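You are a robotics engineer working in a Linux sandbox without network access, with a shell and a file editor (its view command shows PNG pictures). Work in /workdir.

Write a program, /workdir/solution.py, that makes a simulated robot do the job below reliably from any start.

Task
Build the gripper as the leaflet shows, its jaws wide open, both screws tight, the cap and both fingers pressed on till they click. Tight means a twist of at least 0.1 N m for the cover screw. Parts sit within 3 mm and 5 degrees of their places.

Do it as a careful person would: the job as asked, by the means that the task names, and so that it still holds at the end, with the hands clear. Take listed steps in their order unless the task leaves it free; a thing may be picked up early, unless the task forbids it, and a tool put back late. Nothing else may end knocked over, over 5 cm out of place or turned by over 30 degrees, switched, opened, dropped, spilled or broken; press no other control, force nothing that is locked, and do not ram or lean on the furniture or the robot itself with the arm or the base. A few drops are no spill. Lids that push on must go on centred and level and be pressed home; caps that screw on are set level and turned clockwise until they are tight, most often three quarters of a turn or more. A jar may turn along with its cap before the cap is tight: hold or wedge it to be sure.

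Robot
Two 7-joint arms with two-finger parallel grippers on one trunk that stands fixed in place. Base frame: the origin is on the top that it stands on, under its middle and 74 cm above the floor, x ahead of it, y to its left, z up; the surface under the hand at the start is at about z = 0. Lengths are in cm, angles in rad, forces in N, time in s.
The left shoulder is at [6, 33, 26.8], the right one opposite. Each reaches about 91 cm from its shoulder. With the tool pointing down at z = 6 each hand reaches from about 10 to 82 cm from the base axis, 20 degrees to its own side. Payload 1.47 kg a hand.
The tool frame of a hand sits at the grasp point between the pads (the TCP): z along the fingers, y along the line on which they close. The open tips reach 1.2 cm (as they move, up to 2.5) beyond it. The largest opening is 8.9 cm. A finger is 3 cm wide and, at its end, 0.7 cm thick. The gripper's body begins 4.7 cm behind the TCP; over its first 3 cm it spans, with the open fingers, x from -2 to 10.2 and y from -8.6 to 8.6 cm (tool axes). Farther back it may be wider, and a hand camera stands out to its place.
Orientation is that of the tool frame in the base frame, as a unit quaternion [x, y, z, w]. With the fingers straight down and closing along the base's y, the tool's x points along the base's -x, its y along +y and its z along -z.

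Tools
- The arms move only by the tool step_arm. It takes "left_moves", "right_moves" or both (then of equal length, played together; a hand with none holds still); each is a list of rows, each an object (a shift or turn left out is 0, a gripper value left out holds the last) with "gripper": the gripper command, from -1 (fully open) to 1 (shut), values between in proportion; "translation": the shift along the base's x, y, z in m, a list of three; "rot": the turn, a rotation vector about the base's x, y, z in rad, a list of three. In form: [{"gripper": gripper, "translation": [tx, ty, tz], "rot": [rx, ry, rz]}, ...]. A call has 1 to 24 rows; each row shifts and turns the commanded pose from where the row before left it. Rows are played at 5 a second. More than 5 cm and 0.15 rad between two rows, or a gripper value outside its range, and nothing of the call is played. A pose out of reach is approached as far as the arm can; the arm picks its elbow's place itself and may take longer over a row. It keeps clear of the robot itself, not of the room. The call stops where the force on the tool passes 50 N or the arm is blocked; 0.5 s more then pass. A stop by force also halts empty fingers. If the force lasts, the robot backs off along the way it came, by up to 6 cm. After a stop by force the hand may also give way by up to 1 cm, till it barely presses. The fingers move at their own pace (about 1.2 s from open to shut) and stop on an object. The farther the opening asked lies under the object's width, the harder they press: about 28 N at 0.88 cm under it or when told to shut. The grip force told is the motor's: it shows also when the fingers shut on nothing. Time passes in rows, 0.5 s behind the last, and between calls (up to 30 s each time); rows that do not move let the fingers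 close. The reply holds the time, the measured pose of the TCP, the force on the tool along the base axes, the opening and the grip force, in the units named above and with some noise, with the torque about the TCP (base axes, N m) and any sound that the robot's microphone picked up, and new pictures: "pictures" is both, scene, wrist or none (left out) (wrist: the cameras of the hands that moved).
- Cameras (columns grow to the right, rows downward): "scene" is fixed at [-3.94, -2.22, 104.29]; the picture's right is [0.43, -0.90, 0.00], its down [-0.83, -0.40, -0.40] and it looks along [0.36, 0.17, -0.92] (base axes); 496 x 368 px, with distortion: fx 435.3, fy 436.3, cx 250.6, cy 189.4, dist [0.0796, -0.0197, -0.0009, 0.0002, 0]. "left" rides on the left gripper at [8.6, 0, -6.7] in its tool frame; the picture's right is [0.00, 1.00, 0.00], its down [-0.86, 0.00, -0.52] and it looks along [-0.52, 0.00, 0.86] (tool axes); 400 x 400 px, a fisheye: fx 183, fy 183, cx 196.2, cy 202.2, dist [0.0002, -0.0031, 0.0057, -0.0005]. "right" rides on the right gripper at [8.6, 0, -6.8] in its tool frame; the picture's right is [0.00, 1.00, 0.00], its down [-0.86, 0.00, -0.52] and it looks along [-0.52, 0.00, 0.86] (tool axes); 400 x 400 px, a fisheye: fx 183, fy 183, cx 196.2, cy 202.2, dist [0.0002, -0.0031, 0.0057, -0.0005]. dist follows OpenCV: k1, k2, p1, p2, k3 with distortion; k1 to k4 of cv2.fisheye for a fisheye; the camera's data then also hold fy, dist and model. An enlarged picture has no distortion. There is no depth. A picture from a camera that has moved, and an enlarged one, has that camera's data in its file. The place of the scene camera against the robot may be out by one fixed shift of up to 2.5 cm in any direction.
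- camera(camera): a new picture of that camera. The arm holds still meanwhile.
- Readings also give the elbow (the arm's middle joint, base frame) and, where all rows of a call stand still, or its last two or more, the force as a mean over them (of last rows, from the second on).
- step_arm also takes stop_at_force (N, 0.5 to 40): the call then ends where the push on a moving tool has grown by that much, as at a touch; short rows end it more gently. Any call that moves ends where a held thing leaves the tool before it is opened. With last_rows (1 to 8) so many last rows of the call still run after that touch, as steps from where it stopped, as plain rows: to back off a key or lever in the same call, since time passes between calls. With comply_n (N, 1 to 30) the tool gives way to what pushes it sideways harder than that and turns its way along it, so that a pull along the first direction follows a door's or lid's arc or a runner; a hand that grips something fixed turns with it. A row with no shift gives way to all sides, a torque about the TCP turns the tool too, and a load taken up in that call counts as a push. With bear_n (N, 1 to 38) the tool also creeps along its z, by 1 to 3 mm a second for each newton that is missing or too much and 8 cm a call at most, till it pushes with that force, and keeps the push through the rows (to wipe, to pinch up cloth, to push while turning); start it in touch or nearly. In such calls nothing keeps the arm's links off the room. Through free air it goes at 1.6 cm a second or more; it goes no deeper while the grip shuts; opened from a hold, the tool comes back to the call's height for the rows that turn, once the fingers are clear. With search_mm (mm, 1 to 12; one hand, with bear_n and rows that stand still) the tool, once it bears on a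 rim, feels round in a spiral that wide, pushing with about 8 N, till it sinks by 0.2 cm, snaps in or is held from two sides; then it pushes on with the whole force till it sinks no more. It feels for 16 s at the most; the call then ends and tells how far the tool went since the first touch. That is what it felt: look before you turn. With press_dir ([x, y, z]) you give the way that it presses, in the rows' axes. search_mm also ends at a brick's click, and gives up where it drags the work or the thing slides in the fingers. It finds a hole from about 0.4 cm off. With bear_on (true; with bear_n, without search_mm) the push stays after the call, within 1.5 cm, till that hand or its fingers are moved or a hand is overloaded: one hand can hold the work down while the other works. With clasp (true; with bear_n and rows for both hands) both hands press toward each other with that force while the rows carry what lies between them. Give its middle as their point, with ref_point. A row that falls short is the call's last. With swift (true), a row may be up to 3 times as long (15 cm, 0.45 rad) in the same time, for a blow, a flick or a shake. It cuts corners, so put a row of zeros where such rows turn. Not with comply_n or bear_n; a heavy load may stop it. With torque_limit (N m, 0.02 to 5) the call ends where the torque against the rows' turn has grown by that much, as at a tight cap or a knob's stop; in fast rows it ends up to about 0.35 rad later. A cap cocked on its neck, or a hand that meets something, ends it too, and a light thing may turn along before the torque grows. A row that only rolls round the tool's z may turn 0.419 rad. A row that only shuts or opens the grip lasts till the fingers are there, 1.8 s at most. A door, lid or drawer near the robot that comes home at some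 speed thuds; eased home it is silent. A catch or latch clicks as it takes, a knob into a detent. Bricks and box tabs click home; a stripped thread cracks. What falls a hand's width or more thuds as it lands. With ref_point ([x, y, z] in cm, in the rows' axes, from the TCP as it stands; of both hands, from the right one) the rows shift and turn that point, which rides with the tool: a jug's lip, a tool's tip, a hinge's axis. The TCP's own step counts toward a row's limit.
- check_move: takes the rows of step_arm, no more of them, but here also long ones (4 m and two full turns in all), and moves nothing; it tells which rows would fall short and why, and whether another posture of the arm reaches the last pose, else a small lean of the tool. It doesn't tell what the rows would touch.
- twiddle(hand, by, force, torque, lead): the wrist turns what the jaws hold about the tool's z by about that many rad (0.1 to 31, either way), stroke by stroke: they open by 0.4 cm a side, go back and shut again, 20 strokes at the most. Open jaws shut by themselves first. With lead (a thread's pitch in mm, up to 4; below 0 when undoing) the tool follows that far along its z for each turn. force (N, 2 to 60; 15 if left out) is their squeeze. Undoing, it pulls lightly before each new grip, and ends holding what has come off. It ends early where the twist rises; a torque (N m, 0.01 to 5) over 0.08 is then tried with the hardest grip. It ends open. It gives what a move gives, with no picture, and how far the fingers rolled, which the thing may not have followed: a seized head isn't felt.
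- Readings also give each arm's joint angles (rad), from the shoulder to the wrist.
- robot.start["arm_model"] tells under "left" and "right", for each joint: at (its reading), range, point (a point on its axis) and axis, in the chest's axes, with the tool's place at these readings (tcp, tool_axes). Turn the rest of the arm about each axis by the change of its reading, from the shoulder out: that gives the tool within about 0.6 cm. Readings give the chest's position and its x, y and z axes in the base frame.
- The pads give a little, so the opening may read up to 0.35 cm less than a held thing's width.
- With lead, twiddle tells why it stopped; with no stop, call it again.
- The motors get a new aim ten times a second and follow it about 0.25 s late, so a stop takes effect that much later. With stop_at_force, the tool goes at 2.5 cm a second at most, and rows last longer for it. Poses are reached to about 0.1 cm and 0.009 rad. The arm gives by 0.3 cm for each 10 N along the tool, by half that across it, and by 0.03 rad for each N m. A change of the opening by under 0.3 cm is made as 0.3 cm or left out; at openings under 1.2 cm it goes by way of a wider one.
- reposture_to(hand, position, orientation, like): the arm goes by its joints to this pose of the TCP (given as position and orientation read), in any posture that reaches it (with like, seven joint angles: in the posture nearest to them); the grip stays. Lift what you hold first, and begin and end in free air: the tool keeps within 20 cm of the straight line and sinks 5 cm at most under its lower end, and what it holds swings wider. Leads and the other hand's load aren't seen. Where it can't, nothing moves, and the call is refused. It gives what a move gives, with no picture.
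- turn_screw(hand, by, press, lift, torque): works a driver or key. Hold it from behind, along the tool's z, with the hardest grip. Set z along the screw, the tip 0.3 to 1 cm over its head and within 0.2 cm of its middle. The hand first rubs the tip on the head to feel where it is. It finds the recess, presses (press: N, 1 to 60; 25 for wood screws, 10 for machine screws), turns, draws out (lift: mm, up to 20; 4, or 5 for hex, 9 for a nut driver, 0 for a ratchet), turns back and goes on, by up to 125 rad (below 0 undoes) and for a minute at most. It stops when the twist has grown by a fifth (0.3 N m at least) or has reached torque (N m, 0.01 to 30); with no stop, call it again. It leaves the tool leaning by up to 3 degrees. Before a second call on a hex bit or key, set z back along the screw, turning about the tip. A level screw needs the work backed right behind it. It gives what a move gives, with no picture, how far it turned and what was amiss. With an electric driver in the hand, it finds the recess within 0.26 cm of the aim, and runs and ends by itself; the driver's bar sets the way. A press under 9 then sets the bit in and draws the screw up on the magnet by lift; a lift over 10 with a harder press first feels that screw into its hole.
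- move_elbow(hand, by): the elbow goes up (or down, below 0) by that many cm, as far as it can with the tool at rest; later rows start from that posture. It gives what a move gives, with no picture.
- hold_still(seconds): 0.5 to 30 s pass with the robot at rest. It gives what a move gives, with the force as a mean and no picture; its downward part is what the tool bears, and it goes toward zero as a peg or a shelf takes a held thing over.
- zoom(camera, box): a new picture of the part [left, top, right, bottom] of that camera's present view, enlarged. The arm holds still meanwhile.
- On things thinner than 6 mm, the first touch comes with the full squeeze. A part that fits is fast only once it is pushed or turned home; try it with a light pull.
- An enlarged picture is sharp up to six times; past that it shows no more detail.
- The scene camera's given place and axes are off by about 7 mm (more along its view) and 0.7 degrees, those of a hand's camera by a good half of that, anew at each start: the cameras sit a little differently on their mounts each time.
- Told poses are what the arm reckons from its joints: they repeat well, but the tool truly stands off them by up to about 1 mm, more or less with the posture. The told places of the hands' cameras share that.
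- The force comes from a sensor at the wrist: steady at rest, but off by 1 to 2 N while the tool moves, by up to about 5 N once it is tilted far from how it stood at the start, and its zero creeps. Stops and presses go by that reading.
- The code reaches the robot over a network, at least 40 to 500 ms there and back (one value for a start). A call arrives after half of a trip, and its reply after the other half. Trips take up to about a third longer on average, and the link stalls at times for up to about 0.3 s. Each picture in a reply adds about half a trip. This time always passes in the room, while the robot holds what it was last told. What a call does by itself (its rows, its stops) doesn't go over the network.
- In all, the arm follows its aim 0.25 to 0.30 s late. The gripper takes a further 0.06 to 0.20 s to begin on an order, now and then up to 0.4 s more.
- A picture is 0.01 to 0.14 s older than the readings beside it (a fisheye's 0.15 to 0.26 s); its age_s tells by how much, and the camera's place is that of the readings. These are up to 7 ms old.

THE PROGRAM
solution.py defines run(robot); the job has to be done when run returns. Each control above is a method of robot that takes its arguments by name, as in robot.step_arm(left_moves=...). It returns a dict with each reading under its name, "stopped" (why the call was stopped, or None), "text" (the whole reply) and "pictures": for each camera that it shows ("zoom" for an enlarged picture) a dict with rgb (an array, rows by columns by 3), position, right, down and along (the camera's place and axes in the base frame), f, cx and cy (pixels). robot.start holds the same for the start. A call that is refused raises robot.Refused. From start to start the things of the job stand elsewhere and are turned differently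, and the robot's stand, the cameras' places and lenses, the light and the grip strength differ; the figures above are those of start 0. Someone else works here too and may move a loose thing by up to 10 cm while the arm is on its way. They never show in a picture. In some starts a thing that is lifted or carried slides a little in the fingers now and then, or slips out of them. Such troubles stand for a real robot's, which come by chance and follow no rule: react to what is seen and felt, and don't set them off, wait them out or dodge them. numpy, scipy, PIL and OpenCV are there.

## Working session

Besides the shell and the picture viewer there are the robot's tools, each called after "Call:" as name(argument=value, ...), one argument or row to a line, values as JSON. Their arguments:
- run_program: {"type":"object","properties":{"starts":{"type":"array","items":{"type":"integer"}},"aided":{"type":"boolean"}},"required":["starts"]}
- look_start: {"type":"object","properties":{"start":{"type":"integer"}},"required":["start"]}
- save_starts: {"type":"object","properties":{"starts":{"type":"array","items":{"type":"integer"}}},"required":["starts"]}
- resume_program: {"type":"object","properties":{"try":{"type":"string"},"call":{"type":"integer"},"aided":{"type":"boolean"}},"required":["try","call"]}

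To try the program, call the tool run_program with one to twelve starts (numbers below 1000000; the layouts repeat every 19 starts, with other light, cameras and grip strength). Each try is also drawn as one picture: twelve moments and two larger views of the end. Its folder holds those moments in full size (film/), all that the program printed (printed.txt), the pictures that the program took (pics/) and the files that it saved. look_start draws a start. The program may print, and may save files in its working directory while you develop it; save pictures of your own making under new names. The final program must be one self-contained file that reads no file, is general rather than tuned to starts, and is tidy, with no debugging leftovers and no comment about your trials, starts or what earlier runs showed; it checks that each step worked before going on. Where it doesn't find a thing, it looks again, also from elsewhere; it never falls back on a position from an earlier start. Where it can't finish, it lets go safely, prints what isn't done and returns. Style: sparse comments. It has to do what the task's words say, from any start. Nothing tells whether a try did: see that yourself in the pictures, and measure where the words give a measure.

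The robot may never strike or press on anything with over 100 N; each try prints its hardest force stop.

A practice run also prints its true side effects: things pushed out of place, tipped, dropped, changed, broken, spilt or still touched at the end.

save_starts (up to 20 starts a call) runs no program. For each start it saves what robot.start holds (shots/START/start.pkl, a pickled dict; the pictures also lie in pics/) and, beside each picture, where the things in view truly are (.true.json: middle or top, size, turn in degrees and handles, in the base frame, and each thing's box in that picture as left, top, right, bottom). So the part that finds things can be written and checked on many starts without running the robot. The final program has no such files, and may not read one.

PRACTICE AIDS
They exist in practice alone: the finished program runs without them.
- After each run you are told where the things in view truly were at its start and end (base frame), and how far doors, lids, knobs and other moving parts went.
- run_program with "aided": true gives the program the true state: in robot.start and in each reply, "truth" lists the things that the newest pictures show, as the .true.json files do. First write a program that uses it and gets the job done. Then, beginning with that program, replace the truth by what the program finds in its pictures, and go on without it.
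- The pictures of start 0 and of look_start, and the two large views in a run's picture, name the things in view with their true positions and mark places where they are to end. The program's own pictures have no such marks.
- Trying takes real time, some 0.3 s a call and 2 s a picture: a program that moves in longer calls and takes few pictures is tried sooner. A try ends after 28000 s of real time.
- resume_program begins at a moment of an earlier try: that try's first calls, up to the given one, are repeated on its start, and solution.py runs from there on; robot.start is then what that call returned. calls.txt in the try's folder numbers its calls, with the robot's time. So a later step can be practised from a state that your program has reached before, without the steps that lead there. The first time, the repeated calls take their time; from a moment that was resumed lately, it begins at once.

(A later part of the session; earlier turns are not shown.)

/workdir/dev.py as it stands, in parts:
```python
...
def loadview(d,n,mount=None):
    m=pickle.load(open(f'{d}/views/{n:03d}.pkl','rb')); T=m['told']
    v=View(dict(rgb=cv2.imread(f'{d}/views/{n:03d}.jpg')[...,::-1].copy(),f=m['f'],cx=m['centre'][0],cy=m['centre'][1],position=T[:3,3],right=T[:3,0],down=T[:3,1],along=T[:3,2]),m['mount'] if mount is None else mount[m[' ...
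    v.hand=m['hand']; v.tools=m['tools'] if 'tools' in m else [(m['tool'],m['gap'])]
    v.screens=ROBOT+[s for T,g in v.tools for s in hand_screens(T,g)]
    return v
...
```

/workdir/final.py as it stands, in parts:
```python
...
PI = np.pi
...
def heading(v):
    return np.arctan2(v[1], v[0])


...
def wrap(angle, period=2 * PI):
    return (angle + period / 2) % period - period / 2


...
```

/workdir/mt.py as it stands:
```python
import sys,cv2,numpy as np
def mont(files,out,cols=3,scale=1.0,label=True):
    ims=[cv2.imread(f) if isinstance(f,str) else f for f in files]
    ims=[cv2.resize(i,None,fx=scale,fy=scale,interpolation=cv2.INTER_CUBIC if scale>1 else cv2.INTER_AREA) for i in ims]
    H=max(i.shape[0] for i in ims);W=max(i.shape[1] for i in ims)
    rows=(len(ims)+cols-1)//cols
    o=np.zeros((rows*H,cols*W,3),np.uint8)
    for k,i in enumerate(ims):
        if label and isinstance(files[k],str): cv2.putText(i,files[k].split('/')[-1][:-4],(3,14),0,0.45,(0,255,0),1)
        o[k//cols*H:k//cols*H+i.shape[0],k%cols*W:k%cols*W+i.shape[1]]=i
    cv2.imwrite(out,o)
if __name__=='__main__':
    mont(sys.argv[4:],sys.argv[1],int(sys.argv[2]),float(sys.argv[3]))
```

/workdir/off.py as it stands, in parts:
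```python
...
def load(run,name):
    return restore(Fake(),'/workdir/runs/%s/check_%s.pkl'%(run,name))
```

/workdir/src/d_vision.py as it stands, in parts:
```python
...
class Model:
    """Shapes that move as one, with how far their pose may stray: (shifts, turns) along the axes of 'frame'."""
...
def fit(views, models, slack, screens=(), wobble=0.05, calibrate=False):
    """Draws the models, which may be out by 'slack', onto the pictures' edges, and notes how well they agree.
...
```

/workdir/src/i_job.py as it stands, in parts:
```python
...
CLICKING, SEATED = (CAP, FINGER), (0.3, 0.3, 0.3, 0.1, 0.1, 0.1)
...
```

View /workdir/v/last.png

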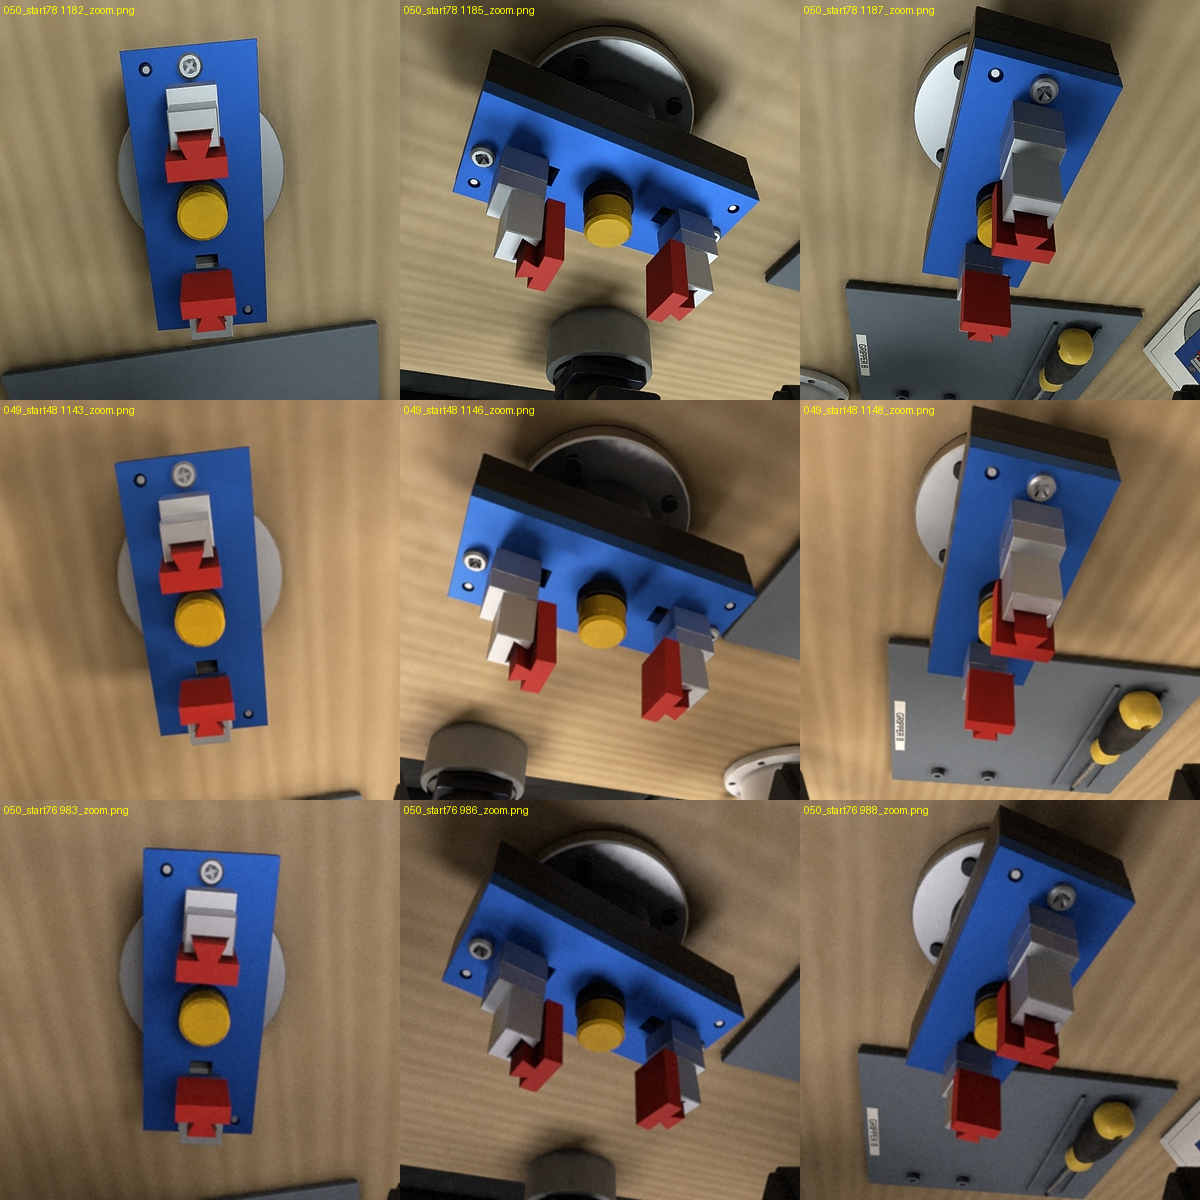

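Call:
run_program(
  starts=[86,87,88,89,90,91,92,93,94,112],
)

```text
start 86: the program ran to its end; ended at 1887 s after 984 calls; force stops 0; side effects: none; picture: runs/051_start86/film.png
truly, at the start (base frame, cm): gripper body middle [30.4, -2.3, 4.4], turned -93.0 degrees; toothed slide middle [27.5, 32.5, 2.6], turned -89.0 degrees; red finger pad middle [13.8, 18.8, 1.6], turned 46.0 degrees; toothed slide middle [24.3, 46.0, 1.7], turned -67.0 degrees; red finger pad middle [39.6, 36.5, 2.5], turned -107.0 degrees; brass pinion middle [35.7, 8.5, 1.3], turned 86.0 degrees; blue slotted cover middle [35.6, -22.9, 1.3], turned -90.0 degrees; flanged bush middle [14.0, -41.6, 0.8], turned 16.0 degrees; gripper finger middle [25.7, 25.0, 1.9], turned -51.0 degrees; gripper finger middle [19.1, 18.9, 1.1], turned -169.0 degrees; yellow shaft cap middle [40.0, 0.6, 0.7], turned -131.0 degrees; cover screw middle [24.6, -46.4, 0.4], turned -147.0 degrees; cover screw middle [5.1, -17.1, 0.4], turned 158.0 degrees; jaw board middle [34.6, 27.1, 0.5], turned -89.0 degrees; cross screwdriver middle [44.6, -25.8, 2.4], turned -90.0 degrees; cover board middle [37.1, -25.9, 0.9], turned -90.0 degrees
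truly, at the end (base frame, cm): gripper body middle [30.4, -2.4, 4.4], turned -92.0 degrees; toothed slide middle [30.4, -4.2, 6.7], turned 88.0 degrees; red finger pad middle [30.3, -5.6, 10.9], turned 87.0 degrees; toothed slide middle [30.5, -0.6, 6.7], turned -92.0 degrees; red finger pad middle [30.6, 0.7, 10.9], turned -92.0 degrees; brass pinion middle [30.4, -2.4, 6.3], turned -91.0 degrees; blue slotted cover middle [30.4, -2.4, 6.5], turned -92.0 degrees; flanged bush middle [30.4, -2.4, 6.9], turned 7.0 degrees; gripper finger middle [30.3, -6.7, 9.3], turned 87.0 degrees; gripper finger middle [30.6, 1.9, 9.3], turned -92.0 degrees; yellow shaft cap middle [30.4, -2.4, 8.5], turned 91.0 degrees; cover screw middle [30.2, -8.4, 6.5], turned -85.0 degrees; cover screw middle [30.7, 3.6, 6.5], turned -37.0 degrees
While putting a slide in: the slide has moved.
While putting a screw in: no way to take the screw as it lay.
While putting a screw in: the screw had to be laid down first.
While putting a finger in: the finger had to be laid down first.
The gripper is built.

start 87: the program ran to its end; ended at 1863 s after 978 calls; force stops 0; side effects: none; picture: runs/051_start87/film.png
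truly, at the start (base frame, cm): gripper body middle [31.8, 8.9, 4.4], turned -116.0 degrees; toothed slide middle [29.2, 38.4, 2.6], turned -93.0 degrees; red finger pad middle [49.5, 8.3, 1.6], turned -84.0 degrees; toothed slide middle [28.8, 47.2, 2.0], turned 17.0 degrees; red finger pad middle [29.2, 23.4, 2.5], turned 78.0 degrees; brass pinion middle [21.5, -37.3, 1.3], turned 140.0 degrees; blue slotted cover middle [35.3, -18.5, 1.3], turned -90.0 degrees; flanged bush middle [17.2, -1.6, 0.8], turned -167.0 degrees; gripper finger middle [42.6, 43.7, 1.9], turned 10.0 degrees; gripper finger middle [34.5, -5.4, 1.0], turned 71.0 degrees; yellow shaft cap middle [39.7, -32.7, 1.6], turned 15.0 degrees; cover screw middle [28.0, -6.8, 0.4], turned -65.0 degrees; cover screw middle [35.1, -40.5, 0.4], turned -33.0 degrees; cross screwdriver middle [44.3, -21.5, 2.4], turned -90.0 degrees; cover board middle [36.8, -21.5, 0.9], turned -90.0 degrees; jaw board middle [35.9, 32.5, 0.5], turned -93.0 degrees
truly, at the end (base frame, cm): gripper body middle [31.8, 8.9, 4.4], turned -117.0 degrees; toothed slide middle [32.6, 10.5, 6.7], turned -117.0 degrees; red finger pad middle [30.4, 6.0, 10.9], turned 63.0 degrees; toothed slide middle [31.0, 7.3, 6.7], turned 64.0 degrees; red finger pad middle [33.2, 11.7, 10.9], turned -117.0 degrees; brass pinion middle [31.8, 8.9, 6.3], turned 63.0 degrees; blue slotted cover middle [31.8, 8.9, 6.5], turned -116.0 degrees; flanged bush middle [31.8, 8.9, 6.9], turned -129.0 degrees; gripper finger middle [29.9, 5.0, 9.3], turned 64.0 degrees; gripper finger middle [33.8, 12.7, 9.3], turned -117.0 degrees; yellow shaft cap middle [31.8, 8.9, 8.5], turned 17.0 degrees; cover screw middle [29.1, 3.6, 6.5], turned -121.0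 degrees; cover screw middle [34.5, 14.3, 6.5], turned 42.0 degrees
While putting a screw in: no way to take the screw as it lay.
While putting a screw in: the screw had to be laid down first.
While putting a pad in: a thing left the jaws.
While putting a pad in: the pad had to be laid down first.
The gripper is built.

start 88: the program ran to its end; ended at 1732 s after 950 calls; force stops 0; side effects: none; picture: runs/051_start88/film.png
truly, at the start (base frame, cm): gripper body middle [35.5, 13.6, 4.4], turned -83.0 degrees; toothed slide middle [26.4, 40.9, 2.6], turned -89.0 degrees; red finger pad middle [39.1, 50.8, 1.6], turned -109.0 degrees; toothed slide middle [34.4, 29.1, 2.6], turned -167.0 degrees; red finger pad middle [20.8, 14.7, 1.6], turned -59.0 degrees; brass pinion middle [18.3, -30.0, 1.3], turned 99.0 degrees; blue slotted cover middle [35.3, -13.5, 1.3], turned -90.0 degrees; flanged bush middle [21.2, -20.2, 0.8], turned -76.0 degrees; gripper finger middle [34.0, 45.1, 1.9], turned 76.0 degrees; gripper finger middle [40.9, 27.9, 1.9], turned 93.0 degrees; yellow shaft cap middle [11.8, -6.1, 0.7], turned 26.0 degrees; cover screw middle [20.9, 7.0, 0.4], turned 91.0 degrees; cover screw middle [40.0, -33.7, 0.4], turned 67.0 degrees; cross screwdriver middle [44.3, -16.5, 2.4], turned -90.0 degrees; cover board middle [36.8, -16.5, 0.9], turned -90.0 degrees; jaw board middle [33.5, 35.5, 0.5], turned -89.0 degrees
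truly, at the end (base frame, cm): gripper body middle [35.6, 13.7, 4.4], turned -82.0 degrees; toothed slide middle [35.8, 11.9, 6.7], turned 98.0 degrees; red finger pad middle [36.0, 10.5, 10.9], turned 97.0 degrees; toothed slide middle [35.3, 15.5, 6.7], turned -83.0 degrees; red finger pad middle [35.2, 16.9, 10.9], turned -82.0 degrees; blue slotted cover middle [35.5, 13.7, 6.5], turned -82.0 degrees; flanged bush middle [35.5, 13.7, 6.9], turned -136.0 degrees; gripper finger middle [35.0, 18.0, 9.3], turned -82.0 degrees; gripper finger middle [36.2, 9.3, 9.3], turned 97.0 degrees; yellow shaft cap middle [35.6, 13.7, 8.5], turned -71.0 degrees; cover screw middle [34.8, 19.6, 6.5], turned 41.0 degrees; cover screw middle [36.3, 7.7, 6.5], turned 26.0 degrees
While putting a screw in: a thing left the jaws.
While putting a bush in: the bush had to be laid down first.
The gripper is built.

start 89: the program ran to its end; ended at 2128 s after 1123 calls; force stops 0; side effects: none; picture: runs/051_start89/film.png
truly, at the start (base frame, cm): gripper body middle [37.6, 16.7, 4.4], turned -96.0 degrees; toothed slide middle [29.8, 47.0, 2.6], turned -90.0 degrees; red finger pad middle [42.7, 40.5, 2.5], turned -40.0 degrees; toothed slide middle [50.4, 49.9, 2.5], turned 130.0 degrees; red finger pad middle [57.5, 49.6, 1.6], turned 4.0 degrees; brass pinion middle [26.8, 12.8, 1.3], turned 113.0 degrees; blue slotted cover middle [33.9, -8.9, 1.3], turned -92.0 degrees; flanged bush middle [22.6, -17.2, 1.7], turned 42.0 degrees; gripper finger middle [20.1, 34.1, 1.0], turned 168.0 degrees; gripper finger middle [50.0, 29.8, 1.9], turned -34.0 degrees; yellow shaft cap middle [24.5, -11.6, 1.6], turned 69.0 degrees; cover screw middle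 [39.7, -6.5, 1.3], turned -4.0 degrees; cover screw middle [23.5, -0.8, 1.3], turned -128.0 degrees; jaw board middle [36.8, 41.5, 0.5], turned -90.0 degrees; gripper leaflet middle [62.3, 15.0, 13.3], turned -90.0 degrees; cross screwdriver middle [42.8, -12.2, 2.4], turned -92.0 degrees
truly, at the end (base frame, cm): gripper body middle [37.7, 16.7, 4.4], turned -95.0 degrees; toothed slide middle [37.9, 18.4, 6.7], turned -95.0 degrees; red finger pad middle [37.4, 13.5, 10.9], turned 85.0 degrees; toothed slide middle [37.5, 14.9, 6.7], turned 85.0 degrees; red finger pad middle [38.0, 19.8, 10.9], turned -95.0 degrees; brass pinion middle [37.7, 16.7, 6.3], turned 124.0 degrees; blue slotted cover middle [37.7, 16.7, 6.5], turned 84.0 degrees; flanged bush middle [37.7, 16.7, 6.9], turned 8.0 degrees; gripper finger middle [37.3, 12.4, 9.3], turned 85.0 degrees; gripper finger middle [38.1, 20.9, 9.3], turned -95.0 degrees; yellow shaft cap middle [37.7, 16.7, 8.5], turned -59.0 degrees; cover screw middle [38.3, 22.7, 6.5], turned 92.0 degrees; cover screw middle [37.1, 10.7, 6.5], turned -128.0 degrees
While putting a cover in: a thing left the jaws.
While putting a finger in: a thing left the jaws.
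While putting a finger in: the finger had to be laid down first.
The gripper is built.

start 90: the program ran to its end; ended at 1665 s after 940 calls; force stops 1, the hardest at 50 N; side effects: none; picture: runs/051_start90/film.png
truly, at the start (base frame, cm): gripper body middle [31.7, 7.9, 4.4], turned -101.0 degrees; toothed slide middle [24.8, 42.0, 2.6], turned -90.0 degrees; red finger pad middle [36.5, 53.1, 1.6], turned -59.0 degrees; toothed slide middle [52.0, 38.2, 1.7], turned -24.0 degrees; red finger pad middle [36.5, 34.1, 2.5], turned -77.0 degrees; brass pinion middle [3.8, -8.9, 1.3], turned -123.0 degrees; blue slotted cover middle [30.6, -14.9, 1.3], turned -86.0 degrees; flanged bush middle [11.7, -0.5, 0.8], turned -148.0 degrees; gripper finger middle [34.4, 22.0, 1.0], turned -146.0 degrees; gripper finger middle [15.5, 1.1, 1.0], turned 1.0 degrees; yellow shaft cap middle [24.7, -31.2, 1.2], turned -114.0 degrees; cover screw middle [45.1, 3.4, 0.4], turned 7.0 degrees; cover screw middle [20.7, 7.5, 0.4], turned 57.0 degrees; jaw board middle [31.8, 36.5, 0.5], turned -90.0 degrees; cross screwdriver middle [39.7, -17.3, 2.4], turned -86.0 degrees; gripper leaflet middle [57.7, 8.6, 13.3], turned -91.0 degrees
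truly, at the end (base frame, cm): gripper body middle [31.9, 7.8, 4.4], turned -103.0 degrees; toothed slide middle [31.5, 6.0, 6.7], turned 77.0 degrees; red finger pad middle [32.6, 10.9, 10.9], turned -101.0 degrees; toothed slide middle [32.3, 9.6, 6.7], turned -102.0 degrees; red finger pad middle [31.2, 4.6, 10.9], turned 77.0 degrees; blue slotted cover middle [31.9, 7.8, 6.5], turned 77.0 degrees; flanged bush middle [31.9, 7.8, 6.9], turned 128.0 degrees; gripper finger middle [31.0, 3.5, 9.3], turned 77.0 degrees; gripper finger middle [32.9, 12.0, 9.3], turned -103.0 degrees; yellow shaft cap middle [31.9, 7.8, 8.5], turned 42.0 degrees; cover screw middle [30.6, 1.9, 6.5], turned -85.0 degrees; cover screw middle [33.2, 13.6, 6.5], turned 44.0 degrees
While putting a finger in: the finger had to be laid down first.
The gripper is built.

start 91: the program ran to its end; ended at 1934 s after 973 calls; force stops 0; side effects: none; picture: runs/051_start91/film.png
truly, at the start (base frame, cm): gripper body middle [37.6, 12.4, 4.4], turned -77.0 degrees; toothed slide middle [29.8, 42.0, 2.6], turned -90.0 degrees; red finger pad middle [16.7, 42.9, 1.6], turned 100.0 degrees; toothed slide middle [32.7, 25.9, 2.4], turned 92.0 degrees; red finger pad middle [54.9, 38.6, 1.6], turned -1.0 degrees; brass pinion middle [31.2, -36.3, 1.3], turned -128.0 degrees; blue slotted cover middle [35.3, -13.5, 1.3], turned -90.0 degrees; flanged bush middle [19.8, -28.1, 0.8], turned -55.0 degrees; gripper finger middle [41.0, 51.8, 1.0], turned 177.0 degrees; gripper finger middle [25.6, 20.5, 1.0], turned -104.0 degrees; yellow shaft cap middle [23.6, 11.3, 0.7], turned -105.0 degrees; cover screw middle [43.2, -36.2, 0.4], turned -113.0 degrees; cover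 screw middle [27.7, -7.3, 1.3], turned -80.0 degrees; jaw board middle [36.8, 36.5, 0.5], turned -90.0 degrees; cross screwdriver middle [44.3, -16.5, 2.4], turned -90.0 degrees; cover board middle [36.8, -16.5, 0.9], turned -90.0 degrees
truly, at the end (base frame, cm): gripper body middle [37.7, 12.5, 4.4], turned -77.0 degrees; toothed slide middle [37.3, 14.2, 6.7], turned -77.0 degrees; red finger pad middle [36.9, 15.5, 11.0], turned -78.0 degrees; toothed slide middle [38.1, 10.7, 6.7], turned 103.0 degrees; red finger pad middle [38.4, 9.3, 10.9], turned 103.0 degrees; brass pinion middle [37.7, 12.4, 6.3], turned -2.0 degrees; blue slotted cover middle [37.7, 12.5, 6.5], turned -77.0 degrees; flanged bush middle [37.7, 12.5, 6.9], turned -118.0 degrees; gripper finger middle [38.7, 8.2, 9.3], turned 103.0 degrees; gripper finger middle [36.7, 16.6, 9.3], turned -77.0 degrees; yellow shaft cap middle [37.7, 12.5, 8.5], turned -24.0 degrees; cover screw middle [39.0, 6.6, 6.5], turned -70.0 degrees; cover screw middle [36.4, 18.3, 6.5], turned 72.0 degrees
While tightening the screws: a thing left the jaws.
The gripper is built.

start 92: the program ran to its end; ended at 1741 s after 1000 calls; force stops 0; side effects: none; picture: runs/051_start92/film.png
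truly, at the start (base frame, cm): gripper body middle [26.5, 4.7, 4.4], turned -94.0 degrees; toothed slide middle [24.8, 37.0, 2.6], turned -90.0 degrees; red finger pad middle [44.1, 26.2, 2.5], turned -24.0 degrees; toothed slide middle [32.6, 26.5, 2.6], turned -5.0 degrees; red finger pad middle [34.8, 14.6, 1.6], turned -119.0 degrees; brass pinion middle [19.0, -23.2, 2.2], turned 174.0 degrees; blue slotted cover middle [30.5, -19.8, 1.3], turned -93.0 degrees; flanged bush middle [22.4, -6.0, 0.8], turned -135.0 degrees; gripper finger middle [17.0, 34.1, 1.2], turned 173.0 degrees; gripper finger middle [36.7, 33.4, 1.9], turned -144.0 degrees; yellow shaft cap middle [14.1, -8.4, 0.7], turned 0.0 degrees; cover screw middle [15.2, 2.1, 0.4], turned -159.0 degrees; cover screw middle [20.7, -8.7, 0.4], turned 48.0 degrees; cross screwdriver middle [39.4, -23.2, 2.4], turned -93.0 degrees; gripper leaflet middle [57.9, 5.4, 13.3], turned -90.0 degrees; jaw board middle [31.8, 31.5, 0.5], turned -90.0 degrees
truly, at the end (base frame, cm): gripper body middle [26.6, 4.7, 4.4], turned -95.0 degrees; toothed slide middle [26.7, 6.4, 6.7], turned -94.0 degrees; red finger pad middle [26.3, 1.4, 10.9], turned 86.0 degrees; toothed slide middle [26.4, 2.8, 6.7], turned 86.0 degrees; red finger pad middle [26.8, 7.8, 10.9], turned -95.0 degrees; brass pinion middle [26.6, 4.6, 6.3], turned 51.0 degrees; blue slotted cover middle [26.6, 4.6, 6.5], turned 85.0 degrees; flanged bush middle [26.6, 4.7, 6.9], turned 5.0 degrees; gripper finger middle [26.2, 0.3, 9.3], turned 86.0 degrees; gripper finger middle [26.9, 8.9, 9.3], turned -95.0 degrees; yellow shaft cap middle [26.6, 4.7, 8.5], turned 124.0 degrees; cover screw middle [27.0, 10.6, 6.5], turned 32.0 degrees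; cover screw middle [26.1, -1.3, 6.5], turned 76.0 degrees
While putting a screw in: the screw had to be laid down first.
While putting a finger in: no grip on the finger.
While putting a finger in: the finger has moved.
The gripper is built.

start 93: the program ran to its end; ended at 1937 s after 1127 calls; force stops 0; side effects: none; picture: runs/051_start93/film.png
truly, at the start (base frame, cm): gripper body middle [32.1, 3.2, 4.4], turned -95.0 degrees; toothed slide middle [27.2, 33.1, 2.6], turned -92.0 degrees; red finger pad middle [46.4, 36.4, 2.5], turned 108.0 degrees; toothed slide middle [22.0, -8.9, 1.7], turned 101.0 degrees; red finger pad middle [29.7, 17.6, 2.5], turned 175.0 degrees; brass pinion middle [29.7, -8.5, 1.3], turned 91.0 degrees; blue slotted cover middle [35.3, -23.5, 1.3], turned -90.0 degrees; flanged bush middle [42.4, -10.2, 0.8], turned -107.0 degrees; gripper finger middle [50.2, 34.8, 1.0], turned -5.0 degrees; gripper finger middle [37.4, 19.8, 1.9], turned -55.0 degrees; yellow shaft cap middle [36.5, -13.7, 1.2], turned 66.0 degrees; cover screw middle [12.2, -41.8, 0.4], turned 79.0 degrees; cover screw middle [19.1, -16.5, 0.4], turned -140.0 degrees; gripper leaflet middle [62.5, 1.4, 13.3], turned -92.0 degrees; cross screwdriver middle [44.3, -26.5, 2.4], turned -90.0 degrees; cover board middle [36.8, -26.5, 0.9], turned -90.0 degrees
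truly, at the end (base frame, cm): gripper body middle [32.1, 3.2, 4.4], turned -96.0 degrees; toothed slide middle [31.9, 1.3, 6.7], turned 85.0 degrees; red finger pad middle [32.4, 6.3, 10.9], turned -96.0 degrees; toothed slide middle [32.2, 5.0, 6.7], turned -96.0 degrees; red finger pad middle [31.8, 0.0, 11.0], turned 84.0 degrees; brass pinion middle [32.1, 3.2, 6.3], turned -93.0 degrees; blue slotted cover middle [32.1, 3.2, 6.5], turned -96.0 degrees; flanged bush middle [32.1, 3.2, 6.9], turned -136.0 degrees; gripper finger middle [31.7, -1.2, 9.3], turned 84.0 degrees; gripper finger middle [32.5, 7.5, 9.3], turned -96.0 degrees; yellow shaft cap middle [32.1, 3.2, 8.5], turned 92.0 degrees; cover screw middle [32.7, 9.1, 6.5], turned -48.0 degrees; cover screw middle [31.5, -2.8, 6.5], turned -89.0 degrees
While putting a screw in: no way to take the screw as it lay.
While tightening the screws: the screwdriver sits askew in the jaws.
While putting a finger in: the finger had to be laid down first.
While putting a finger in: the finger has moved.
The gripper is built.

start 94: the program ran to its end; ended at 1640 s after 874 calls; force stops 0; side effects: none; picture: runs/051_start94/film.png
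truly, at the start (base frame, cm): gripper body middle [36.7, 3.7, 4.4], turned -88.0 degrees; toothed slide middle [29.5, 31.7, 2.6], turned -94.0 degrees; red finger pad middle [30.1, 15.3, 2.5], turned -16.0 degrees; toothed slide middle [19.1, 25.6, 1.7], turned -110.0 degrees; red finger pad middle [39.0, -9.7, 1.6], turned 6.0 degrees; brass pinion middle [19.7, -19.2, 1.3], turned -93.0 degrees; blue slotted cover middle [35.3, -23.5, 1.3], turned -90.0 degrees; flanged bush middle [43.2, -6.2, 0.8], turned 87.0 degrees; gripper finger middle [36.2, 14.3, 1.9], turned -170.0 degrees; gripper finger middle [40.3, 31.8, 1.9], turned 66.0 degrees; yellow shaft cap middle [18.2, -36.3, 0.7], turned 53.0 degrees; cover screw middle [21.1, -40.6, 0.4], turned 78.0 degrees; cover screw middle [26.2, -8.7, 0.4], turned -13.0 degrees; jaw board middle [36.0, 25.7, 0.5], turned -94.0 degrees; gripper leaflet middle [61.5, -0.9, 13.3], turned -90.0 degrees; cross screwdriver middle [44.3, -26.5, 2.4], turned -90.0 degrees
truly, at the end (base frame, cm): gripper body middle [36.7, 3.7, 4.4], turned -88.0 degrees; toothed slide middle [36.8, 1.9, 6.7], turned 92.0 degrees; red finger pad middle [36.7, 6.8, 10.9], turned -87.0 degrees; toothed slide middle [36.7, 5.5, 6.7], turned -88.0 degrees; red finger pad middle [36.9, 0.5, 10.9], turned 91.0 degrees; brass pinion middle [36.8, 3.7, 6.3], turned -122.0 degrees; blue slotted cover middle [36.8, 3.7, 6.5], turned -88.0 degrees; flanged bush middle [36.7, 3.7, 6.9], turned -49.0 degrees; gripper finger middle [36.6, 8.0, 9.3], turned -88.0 degrees; gripper finger middle [36.9, -0.6, 9.3], turned 91.0 degrees; yellow shaft cap middle [36.7, 3.7, 8.5], turned 40.0 degrees; cover screw middle [36.5, 9.7, 6.5], turned 84.0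 degrees; cover screw middle [36.9, -2.3, 6.5], turned -70.0 degrees
The gripper is built.

start 112: the program ran to its end; ended at 1867 s after 1077 calls; force stops 0; side effects: none; picture: runs/051_start112/film.png
truly, at the start (base frame, cm): gripper body middle [32.1, 3.2, 4.4], turned -95.0 degrees; toothed slide middle [27.2, 33.1, 2.6], turned -92.0 degrees; red finger pad middle [46.4, 36.4, 2.5], turned 108.0 degrees; toothed slide middle [22.0, -8.9, 1.7], turned 101.0 degrees; red finger pad middle [29.7, 17.6, 2.5], turned 175.0 degrees; brass pinion middle [29.7, -8.5, 1.3], turned 91.0 degrees; blue slotted cover middle [35.3, -23.5, 1.3], turned -90.0 degrees; flanged bush middle [42.4, -10.2, 0.8], turned -107.0 degrees; gripper finger middle [50.2, 34.8, 1.0], turned -5.0 degrees; gripper finger middle [37.4, 19.8, 1.9], turned -55.0 degrees; yellow shaft cap middle [36.5, -13.7, 1.2], turned 66.0 degrees; cover screw middle [12.2, -41.8, 0.4], turned 79.0 degrees; cover screw middle [19.1, -16.5, 0.4], turned -140.0 degrees; cross screwdriver middle [44.3, -26.5, 2.4], turned -90.0 degrees; cover board middle [36.8, -26.5, 0.9], turned -90.0 degrees; gripper leaflet middle [62.5, 1.4, 13.3], turned -92.0 degrees
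truly, at the end (base frame, cm): gripper body middle [32.1, 3.2, 4.4], turned -95.0 degrees; toothed slide middle [32.3, 5.1, 6.7], turned -95.0 degrees; red finger pad middle [32.4, 6.4, 10.9], turned -95.0 degrees; toothed slide middle [31.9, 1.4, 6.7], turned 85.0 degrees; red finger pad middle [31.8, 0.1, 10.9], turned 85.0 degrees; brass pinion middle [32.1, 3.3, 6.3], turned 122.0 degrees; blue slotted cover middle [32.1, 3.2, 6.5], turned -95.0 degrees; flanged bush middle [32.0, 3.2, 6.9], turned -66.0 degrees; gripper finger middle [31.7, -1.1, 9.3], turned 85.0 degrees; gripper finger middle [32.5, 7.6, 9.3], turned -95.0 degrees; yellow shaft cap middle [32.1, 3.2, 8.5], turned -170.0 degrees; cover screw middle [31.5, -2.7, 6.5], turned 132.0 degrees; cover screw middle [32.6, 9.2, 6.5], turned -31.0 degrees
While putting a screw in: no way to take the screw as it lay.
While putting a screw in: no way to take the screw as it lay.
While putting a screw in: no way to take the screw as it lay.
While putting a screw in: no grip on the screw.
While putting a finger in: the finger had to be laid down first.
The gripper is built.
```

```bash
cd /workdir; cat fits.py; cat off.py; cat dev.py; for d in runs/049_* runs/046_*; do echo $d $(grep -E "twist|height" $d/trace.txt | awk '/twist/{l=$0} /height/{if(l!="")p=l; h=$0} END{}' ); done >/dev/null; grep -E "  twist|height" runs/049_start34/trace.txt | tail -14 | cut -c1-170
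```

```text
# fits.py rundir [name|-] [first view] [last view] : overlays of saved fits
from dev import *
import sys
d=sys.argv[1]; name=sys.argv[2] if len(sys.argv)>2 else '-'; lo=int(sys.argv[3]) if len(sys.argv)>3 else 0; hi=int(sys.argv[4]) if len(sys.argv)>4 else 9999
K={k.name:k for k in list(globals().values()) if isinstance(k,Kind)}
f=open(d+'/fits.pkl','rb'); ims=[]
sc=float(os.environ.get('S',1.25))
while True:
    try: r=pickle.load(f)
    except EOFError: break
    if name!='-' and r['name'] not in name.split(','): continue
    for n,drift in r['views']:
        if lo<=n<=hi:
            v=loadview(d,n); v.drift=drift
            im=draw(v,[] if os.environ.get('RAW') else [(K[k].shape,T) for m in r['models'] for k,T in m],sc,r=int(os.environ.get('R',11)))
            cv2.putText(im,'%d %s %s'%(n,r['name'],v.hand),(3,16),0,0.55,(0,255,255),1,cv2.LINE_AA); ims.append(im)
print(len(ims))
mont(ims[:int(os.environ.get('N',12))],'v/a.png',int(os.environ.get('C',4)),1)
from dev import *
class Fake:
    class Refused(Exception): pass
    def __init__(s): s.start=None
def load(run,name):
    return restore(Fake(),'/workdir/runs/%s/check_%s.pkl'%(run,name))
import glob,pickle,os,json
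for _f in sorted(glob.glob('/workdir/src/*.py')):
    exec(compile(open(_f).read(),_f,'exec'))
from mt import mont
np.set_printoptions(precision=3,suppress=True,linewidth=170)
def draw(view,items,scale=2,gam=0.7,screens=(),r=14):
    im=cv2.resize(view.rgb[...,::-1],None,fx=scale,fy=scale,interpolation=cv2.INTER_CUBIC)
    im=(255*(im/255.)**gam).astype(np.uint8)
    pts,tan,_=Model(list(items),np.eye(4),[1]*6).outline(view,list(screens)) if items else ([],0,0)
    if not len(pts): return im
    px,n=view.normals(pts,tan)
    miss,st,_=view.nearest_edges(px,n,0.8,2.0)
    for p,m,s in zip(px,miss,st):
        q=((p+0.5)*scale-0.5)*16
        cv2.circle(im,(int(q[0]),int(q[1])),r,(0,255,0) if s>0.5 and abs(m)<1.3 else (255,0,255),-1,cv2.LINE_AA,4)
    return im
def trace(*a): print(*[("%.2f" % x if isinstance(x, float) else x) for x in a])
def loadview(d,n,mount=None):
    m=pickle.load(open(f'{d}/views/{n:03d}.pkl','rb')); T=m['told']
    v=View(dict(rgb=cv2.imread(f'{d}/views/{n:03d}.jpg')[...,::-1].copy(),f=m['f'],cx=m['centre'][0],cy=m['centre'][1],position=T[:3,3],right=T[:3,0],down=T[:3,1],along=T[:3,2]),m['mount'] if mount is None else mount[m['hand']])
    v.hand=m['hand']; v.tools=m['tools'] if 'tools' in m else [(m['tool'],m['gap'])]
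    v.screens=ROBOT+[s for T,g in v.tools for s in hand_screens(T,g)]
    return v
def truth(i):
    seen={}
    for c in ['scene','left','right']:
        for t in json.load(open(f'/workdir/shots/{i%19}/pics/000_{c}.true.json'))['things']: seen[(t['name'],tuple(t['centre']))]=t
    return list(seen.values())
def show(T): return np.r_[T[:3,3],np.degrees(heading(T[:3,0])),np.degrees(angle_between(T[:3,2],Z))].round(2)
def loadall(d,mount=None): return [loadview(d,int(os.path.basename(f)[:3]),mount) for f in sorted(glob.glob(d+'/views/*.pkl'))]
def mosaic(views,s=4,z=0):
    xs=np.arange(80,-8,-1/s); ys=np.arange(80,-80,-1/s); YY,XX=np.meshgrid(ys,xs); P=np.dstack([XX,YY,0*XX+z])
    best=np.full(XX.shape,1e9); out=np.zeros(XX.shape+(3,),np.uint8)
    for v in views:
        uv=v.project(P).astype(np.float32); d=np.abs(uv-200).max(2); m=(d<best)&(d<200); best[m]=d[m]
        out[m]=cv2.remap(cv2.GaussianBlur(v.rgb,(0,0),0.3*12/s)[...,::-1],uv,None,cv2.INTER_LINEAR)[m]
    return out
c553 v167 t1013 cpu111   twist 1.57 dz -0.04 [ 0.4 -1.   7.2] [-0.14  0.23  0.  ] q7 2.42 2.97
c559 v169 t1017 cpu112 height [-6.    0.01  5.85 23.09  0.49] [0.52 0.65 0.71 0.43]
c566 v171 t1038 cpu113   twist 1.57 dz -0.13 [-1.9 -1.   6.8] [-0.08  0.64  0.02] q7 -0.82 2.97
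c567 v171 t1044 cpu113   twist 1.57 dz -0.06 [-0.5  0.8  7.5] [0.25 0.32 0.02] q7 0.85 2.97
c568 v171 t1049 cpu113   twist 1.57 dz -0.02 [-0.5 -1.1  6.9] [-0.14  0.27  0.01] q7 2.41 2.97
c574 v173 t1053 cpu114 height [-6.    0.01  5.77 23.09  0.52] [0.51 0.7  0.69 0.44]
c581 v175 t1074 cpu114   twist 1.57 dz -0.02 [-1.  -0.5  6.7] [-0.08  0.44  0.03] q7 -0.82 2.97
c582 v175 t1080 cpu114   twist 1.57 dz -0.03 [ 0.2 -0.6  6. ] [-0.08  0.33  0.01] q7 0.87 2.97
c583 v175 t1085 cpu114   twist 1.57 dz 0.00 [ 0.4 -1.1  7.4] [-0.24  0.22  0.  ] q7 2.43 2.97
c589 v177 t1089 cpu115 height [-6.01  0.01  5.69 23.09  0.62] [0.69 0.7  0.44 0.46]
c596 v179 t1111 cpu116   twist 1.57 dz -0.02 [ 0.  -0.6  7.3] [-0.11  0.34  0.02] q7 -0.83 2.97
c597 v179 t1115 cpu116   twist 1.13 dz -0.01 [ 0.8 -0.3  1.1] [-0.02  0.14  0.01] q7 0.39 2.97
c598 v179 t1120 cpu116   twist 0.16 dz 0.01 [0.6 0.  0.4] [-0.02  0.14  0.07] q7 0.58 2.97
c604 v181 t1128 cpu116 height [-6.01  0.02  5.65 23.09  0.68] [0.72 0.72 0.48 0.47]
```

```bash
cd /workdir; awk '/^== c/{n=substr($2,2)+0} n>=597 && n<=598' runs/049_start34/replies.txt | grep -v -E "^chest|elbow|joint" | cut -c1-330; for d in runs/049_* runs/046_*; do echo $d; grep -E "  twist|height" $d/trace.txt | python3 -c "
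import sys,re
L=[l.strip() for l in sys.stdin]
for i,l in enumerate(L):
    if 'twist' in l:
        a=float(l.split('twist')[1].split()[0])
        if a<1.45:
            t=re.findall(r'\[(.*?)\]',l)
            nxt=L[i+1] if i+1<len(L) else ''
            print('  a=%.2f Fz=%s Tz=%s'%(a,t[0].split()[2],t[1].split()[2]), ('-> h '+re.findall(r'\[(.*?)\]',nxt)[0].split()[2]+'\n') if 'height' in nxt else '',end='')
"; done
```

```text
== c597 step_arm {'right_moves': "24 x {'rot': [0, 0, -0.06544984694978735]}", 'bear_n': 8, 'press_dir': [0, 0, -1], 'torque_limit': 0.07, 'ref_point': [0.029668413538026073, 0.12069743536862987, -18.544705787791422]}
time: 1115.2
left_position: [44.14, 15.75, 17.52]
left_orientation: [0.798, 0.461, -0.337, 0.195]
left_wrist_force: [0.4, 0.7, -0.5]
left_torque: [-0.11, 0.08, -0.01]
left_finger_gap: 4.73
left_finger_force: 0.0
right_position: [38.98, 6.54, 25.75]
right_orientation: [0.963, 0.265, 0.051, -0.011]
right_wrist_force: [0.8, -0.3, 1.1]
right_torque: [-0.02, 0.14, 0.01]
right_finger_gap: 2.97
right_finger_force: 26.7
stopped in row 19 (right hand): the torque grew by the amount asked; the commanded pose is now the measured one
== c598 step_arm {'right_moves': "24 x {'rot': [0, 0, -0.012499999999999999]}", 'bear_n': 12, 'press_dir': [0, 0, -1], 'torque_limit': 0.19, 'ref_point': [0.15966841353802863, 0.06069743536863026, -18.53470578779142]}
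time: 1120.5
left_position: [44.14, 15.75, 17.52]
left_orientation: [0.798, 0.461, -0.337, 0.195]
left_wrist_force: [0.5, 0.8, -0.5]
left_torque: [-0.13, 0.1, -0.02]
left_finger_gap: 4.73
left_finger_force: 0.1
right_position: [39.09, 6.73, 25.76]
right_orientation: [0.981, 0.186, 0.053, -0.006]
right_wrist_force: [0.6, 0.0, 0.4]
right_torque: [-0.02, 0.14, 0.07]
right_finger_gap: 2.97
right_finger_force: 27.4
stopped in row 14 (right hand): the torque grew by the amount asked; the commanded pose is now the measured one
runs/049_start34
  a=1.18 Fz=0.5 Tz=0.02   a=0.16 Fz=0.6 Tz=0.05 -> h 5.63
  a=1.13 Fz=1.1 Tz=0.01   a=0.16 Fz=0.4 Tz=0.07 -> h 5.65
runs/049_start35
  a=0.74 Fz=-0.7 Tz=0.   a=0.21 Fz=0. Tz=0.07 -> h 5.62
  a=0.39 Fz=-0.5 Tz=0.01   a=0.27 Fz=-0.1 Tz=0.06 -> h 5.63
runs/049_start41
  a=0.56 Fz=-0.3 Tz=-0.02   a=0.26 Fz=-0.4 Tz=0.04 -> h 5.62
  a=0.54 Fz=-0.3 Tz=-0.04   a=0.22 Fz=-0.4 Tz=0.05 -> h 5.62
runs/049_start42
  a=1.33 Fz=0. Tz=-0.04   a=0.29 Fz=11.8 Tz=0.15   a=0.01 Fz=0.8 Tz=0. -> h 5.64
  a=0.90 Fz=0.2 Tz=-0.02   a=0.26 Fz=0.4 Tz=0.05 -> h 5.65
runs/049_start43
  a=0.18 Fz=-0.2 Tz=0.01   a=0.20 Fz=-0.2 Tz=0.05 -> h 5.65
  a=1.00 Fz=-0.7 Tz=0.   a=0.23 Fz=0. Tz=0.06 -> h 5.64
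runs/049_start45
  a=0.18 Fz=0.6 Tz=-0.03   a=0.26 Fz=0.9 Tz=0.02 -> h 5.66
  a=1.27 Fz=0.7 Tz=-0.01   a=0.26 Fz=0.4 Tz=0.04 -> h 5.68
runs/049_start48
  a=1.25 Fz=-0.2 Tz=0.   a=0.19 Fz=0.2 Tz=0.02 -> h 5.62
  a=0.66 Fz=-0.3 Tz=0.01   a=0.19 Fz=0.6 Tz=0.03 -> h 5.62
runs/049_start49
  a=1.15 Fz=0.8 Tz=-0.01   a=0.23 Fz=0.4 Tz=0.04 -> h 5.65
  a=0.80 Fz=1. Tz=-0.01   a=0.23 Fz=0.6 Tz=0.07 -> h 5.65
runs/049_start65
  a=0.54 Fz=-0.9 Tz=-0.01   a=0.22 Fz=-0.6 Tz=0.07 -> h 5.65
  a=1.17 Fz=-1.2 Tz=-0.02   a=0.26 Fz=-0.4 Tz=0.02 -> h 5.65
runs/049_start74
  a=0.89 Fz=0.6 Tz=0.   a=0.22 Fz=0.7 Tz=0.03 -> h 5.65
  a=0.20 Fz=-0.1 Tz=0.06 -> h 5.64
runs/046_start40
  a=0.82 Fz=0.8 Tz=-0.01   a=0.24 Fz=0.9 Tz=0.09 -> h 5.65
  a=1.13 Fz=1.4 Tz=-0.02   a=0.25 Fz=1.7 Tz=0.05 -> h 5.65
runs/046_start44
  a=1.35 Fz=0.6 Tz=0.02   a=0.22 Fz=1. Tz=0.03 -> h 5.66
  a=1.05 Fz=1.2 Tz=-0.03   a=0.27 Fz=1.1 Tz=0.08 -> h 5.64
runs/046_start46
  a=0.96 Fz=0.7 Tz=-0.01   a=0.25 Fz=0.6 Tz=0.02 -> h 5.66
  a=0.29 Fz=-0.2 Tz=0.   a=0.24 Fz=-0.1 Tz=0.06 -> h 5.66
runs/046_start55
  a=0.24 Fz=2. Tz=0.07 -> h 5.65
  a=1.33 Fz=0.6 Tz=0.02   a=0.17 Fz=1.4 Tz=0.06 -> h 5.63
```

```bash
cd /workdir; cat > t50.py <<'E'
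from dev import *
import sys
K={k.name:k for k in list(globals().values()) if isinstance(k,Kind)}
for d in sorted(glob.glob('runs/049_*')+glob.glob('runs/046_*')):
    f=open(d+'/fits.pkl','rb'); last=None
    while True:
        try: r=pickle.load(f)
        except EOFError: break
        if r['name']=='final': last=r
    if last is None: continue
    views=[]
    for n,drift in last['views']:
        v=loadview(d,n); v.drift=drift; views.append(v)
    items=last['models'][0]; body=[T for k,T in items if k=='body'][0]
    rest=Model([(K[k].shape,inv(body)@T) for k,T in items if k not in('pad','finger')],body,(1,1,.3,.02,.02,.3))
    ms=[(k,Model(K[k].shape,T,SEATED)) for k,T in items if k in('pad','finger')]
    for s in (0.25,0.08): fit(views,[m for _,m in ms]+[rest],s,wobble=0.05)
    out=[]
    for k,m in sorted(ms,key=lambda a:((inv(rest.T)@a[1].T)[0,3]>0,a[0])):
        U=inv(rest.T)@m.T; z=U[:3,2]*np.sign(U[2,2]); s=np.sign(U[0,3])
        yaw=wrap(heading(U[:3,0]),PI)
        out.append('%s in %.1f side %.1f yaw %.1f (%.2f)'%(k[0],-s*np.degrees(z[0]),np.degrees(z[1]),np.degrees(yaw),m.share))
    print(d[5:],' | '.join(out))
E
python3 t50.py
```

```text
046_start40 f in -0.5 side -0.1 yaw -1.3 (0.78) | p in 3.0 side -0.6 yaw -0.5 (0.88) | f in 0.1 side -0.5 yaw -0.2 (0.80) | p in 2.4 side -0.3 yaw -0.5 (0.89)
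046_start44 f in 0.2 side -0.4 yaw -0.0 (0.74) | p in 2.3 side -0.2 yaw -0.6 (0.84) | f in 0.2 side -0.2 yaw -0.4 (0.73) | p in 2.5 side -0.1 yaw -0.3 (0.82)
046_start46 f in -0.4 side -0.2 yaw -0.4 (0.76) | p in 2.7 side 0.1 yaw -1.5 (0.90) | f in 0.3 side -0.0 yaw -0.2 (0.74) | p in 2.4 side 0.0 yaw 0.3 (0.87)
046_start55 f in 0.1 side -0.2 yaw -0.4 (0.80) | p in 2.1 side -0.4 yaw -0.2 (0.89) | f in -0.1 side -0.2 yaw 0.1 (0.79) | p in 0.6 side 0.0 yaw -0.3 (0.85)
049_start34 f in -0.5 side -0.0 yaw -0.1 (0.77) | p in 3.0 side -0.2 yaw -0.8 (0.87) | f in 0.2 side -0.1 yaw 0.7 (0.74) | p in 2.8 side -0.6 yaw 0.8 (0.88)
049_start35 f in -0.1 side -0.3 yaw 0.2 (0.77) | p in 2.5 side -0.0 yaw 0.2 (0.89) | f in 0.1 side -0.3 yaw 0.5 (0.76) | p in 3.2 side -0.2 yaw 0.6 (0.90)
049_start41 f in -0.1 side 0.4 yaw 0.1 (0.72) | p in 1.4 side 0.7 yaw -1.0 (0.81) | f in -0.7 side 0.4 yaw 0.1 (0.63) | p in 3.1 side -0.2 yaw -0.3 (0.78)
049_start42 f in 0.3 side -0.1 yaw 0.2 (0.76) | p in 0.5 side -0.2 yaw -0.3 (0.89) | f in 0.1 side 0.1 yaw -0.2 (0.74) | p in 2.7 side -0.1 yaw -0.3 (0.82)
049_start43 f in 0.0 side 0.3 yaw 0.1 (0.78) | p in 2.3 side -0.0 yaw -0.3 (0.85) | f in 0.1 side -0.6 yaw 1.1 (0.72) | p in 3.3 side 0.3 yaw 1.3 (0.84)
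049_start45 f in 0.1 side -0.3 yaw 0.6 (0.74) | p in 2.4 side -1.1 yaw 0.6 (0.81) | f in 0.1 side -0.1 yaw 0.7 (0.70) | p in 3.1 side 0.2 yaw 0.5 (0.81)
049_start48 f in -0.4 side -0.2 yaw 0.4 (0.73) | p in 3.4 side 0.7 yaw 0.7 (0.86) | f in -0.1 side 0.0 yaw -0.3 (0.77) | p in 3.5 side 0.6 yaw 0.1 (0.87)
049_start49 f in -0.4 side 0.0 yaw -0.2 (0.78) | p in 3.4 side -0.1 yaw -0.2 (0.87) | f in 0.4 side -0.0 yaw -0.1 (0.74) | p in 2.3 side -0.1 yaw 0.4 (0.88)
049_start65 f in -0.2 side 0.0 yaw -0.5 (0.79) | p in 3.7 side 0.5 yaw -0.5 (0.90) | f in 0.1 side -0.3 yaw -0.1 (0.75) | p in 2.1 side -0.4 yaw -1.3 (0.88)
049_start74 f in -0.4 side -0.0 yaw 0.2 (0.77) | p in 3.7 side -0.1 yaw 0.3 (0.89) | f in 0.3 side -0.2 yaw -0.1 (0.77) | p in 2.2 side -0.3 yaw -1.2 (0.90)
```

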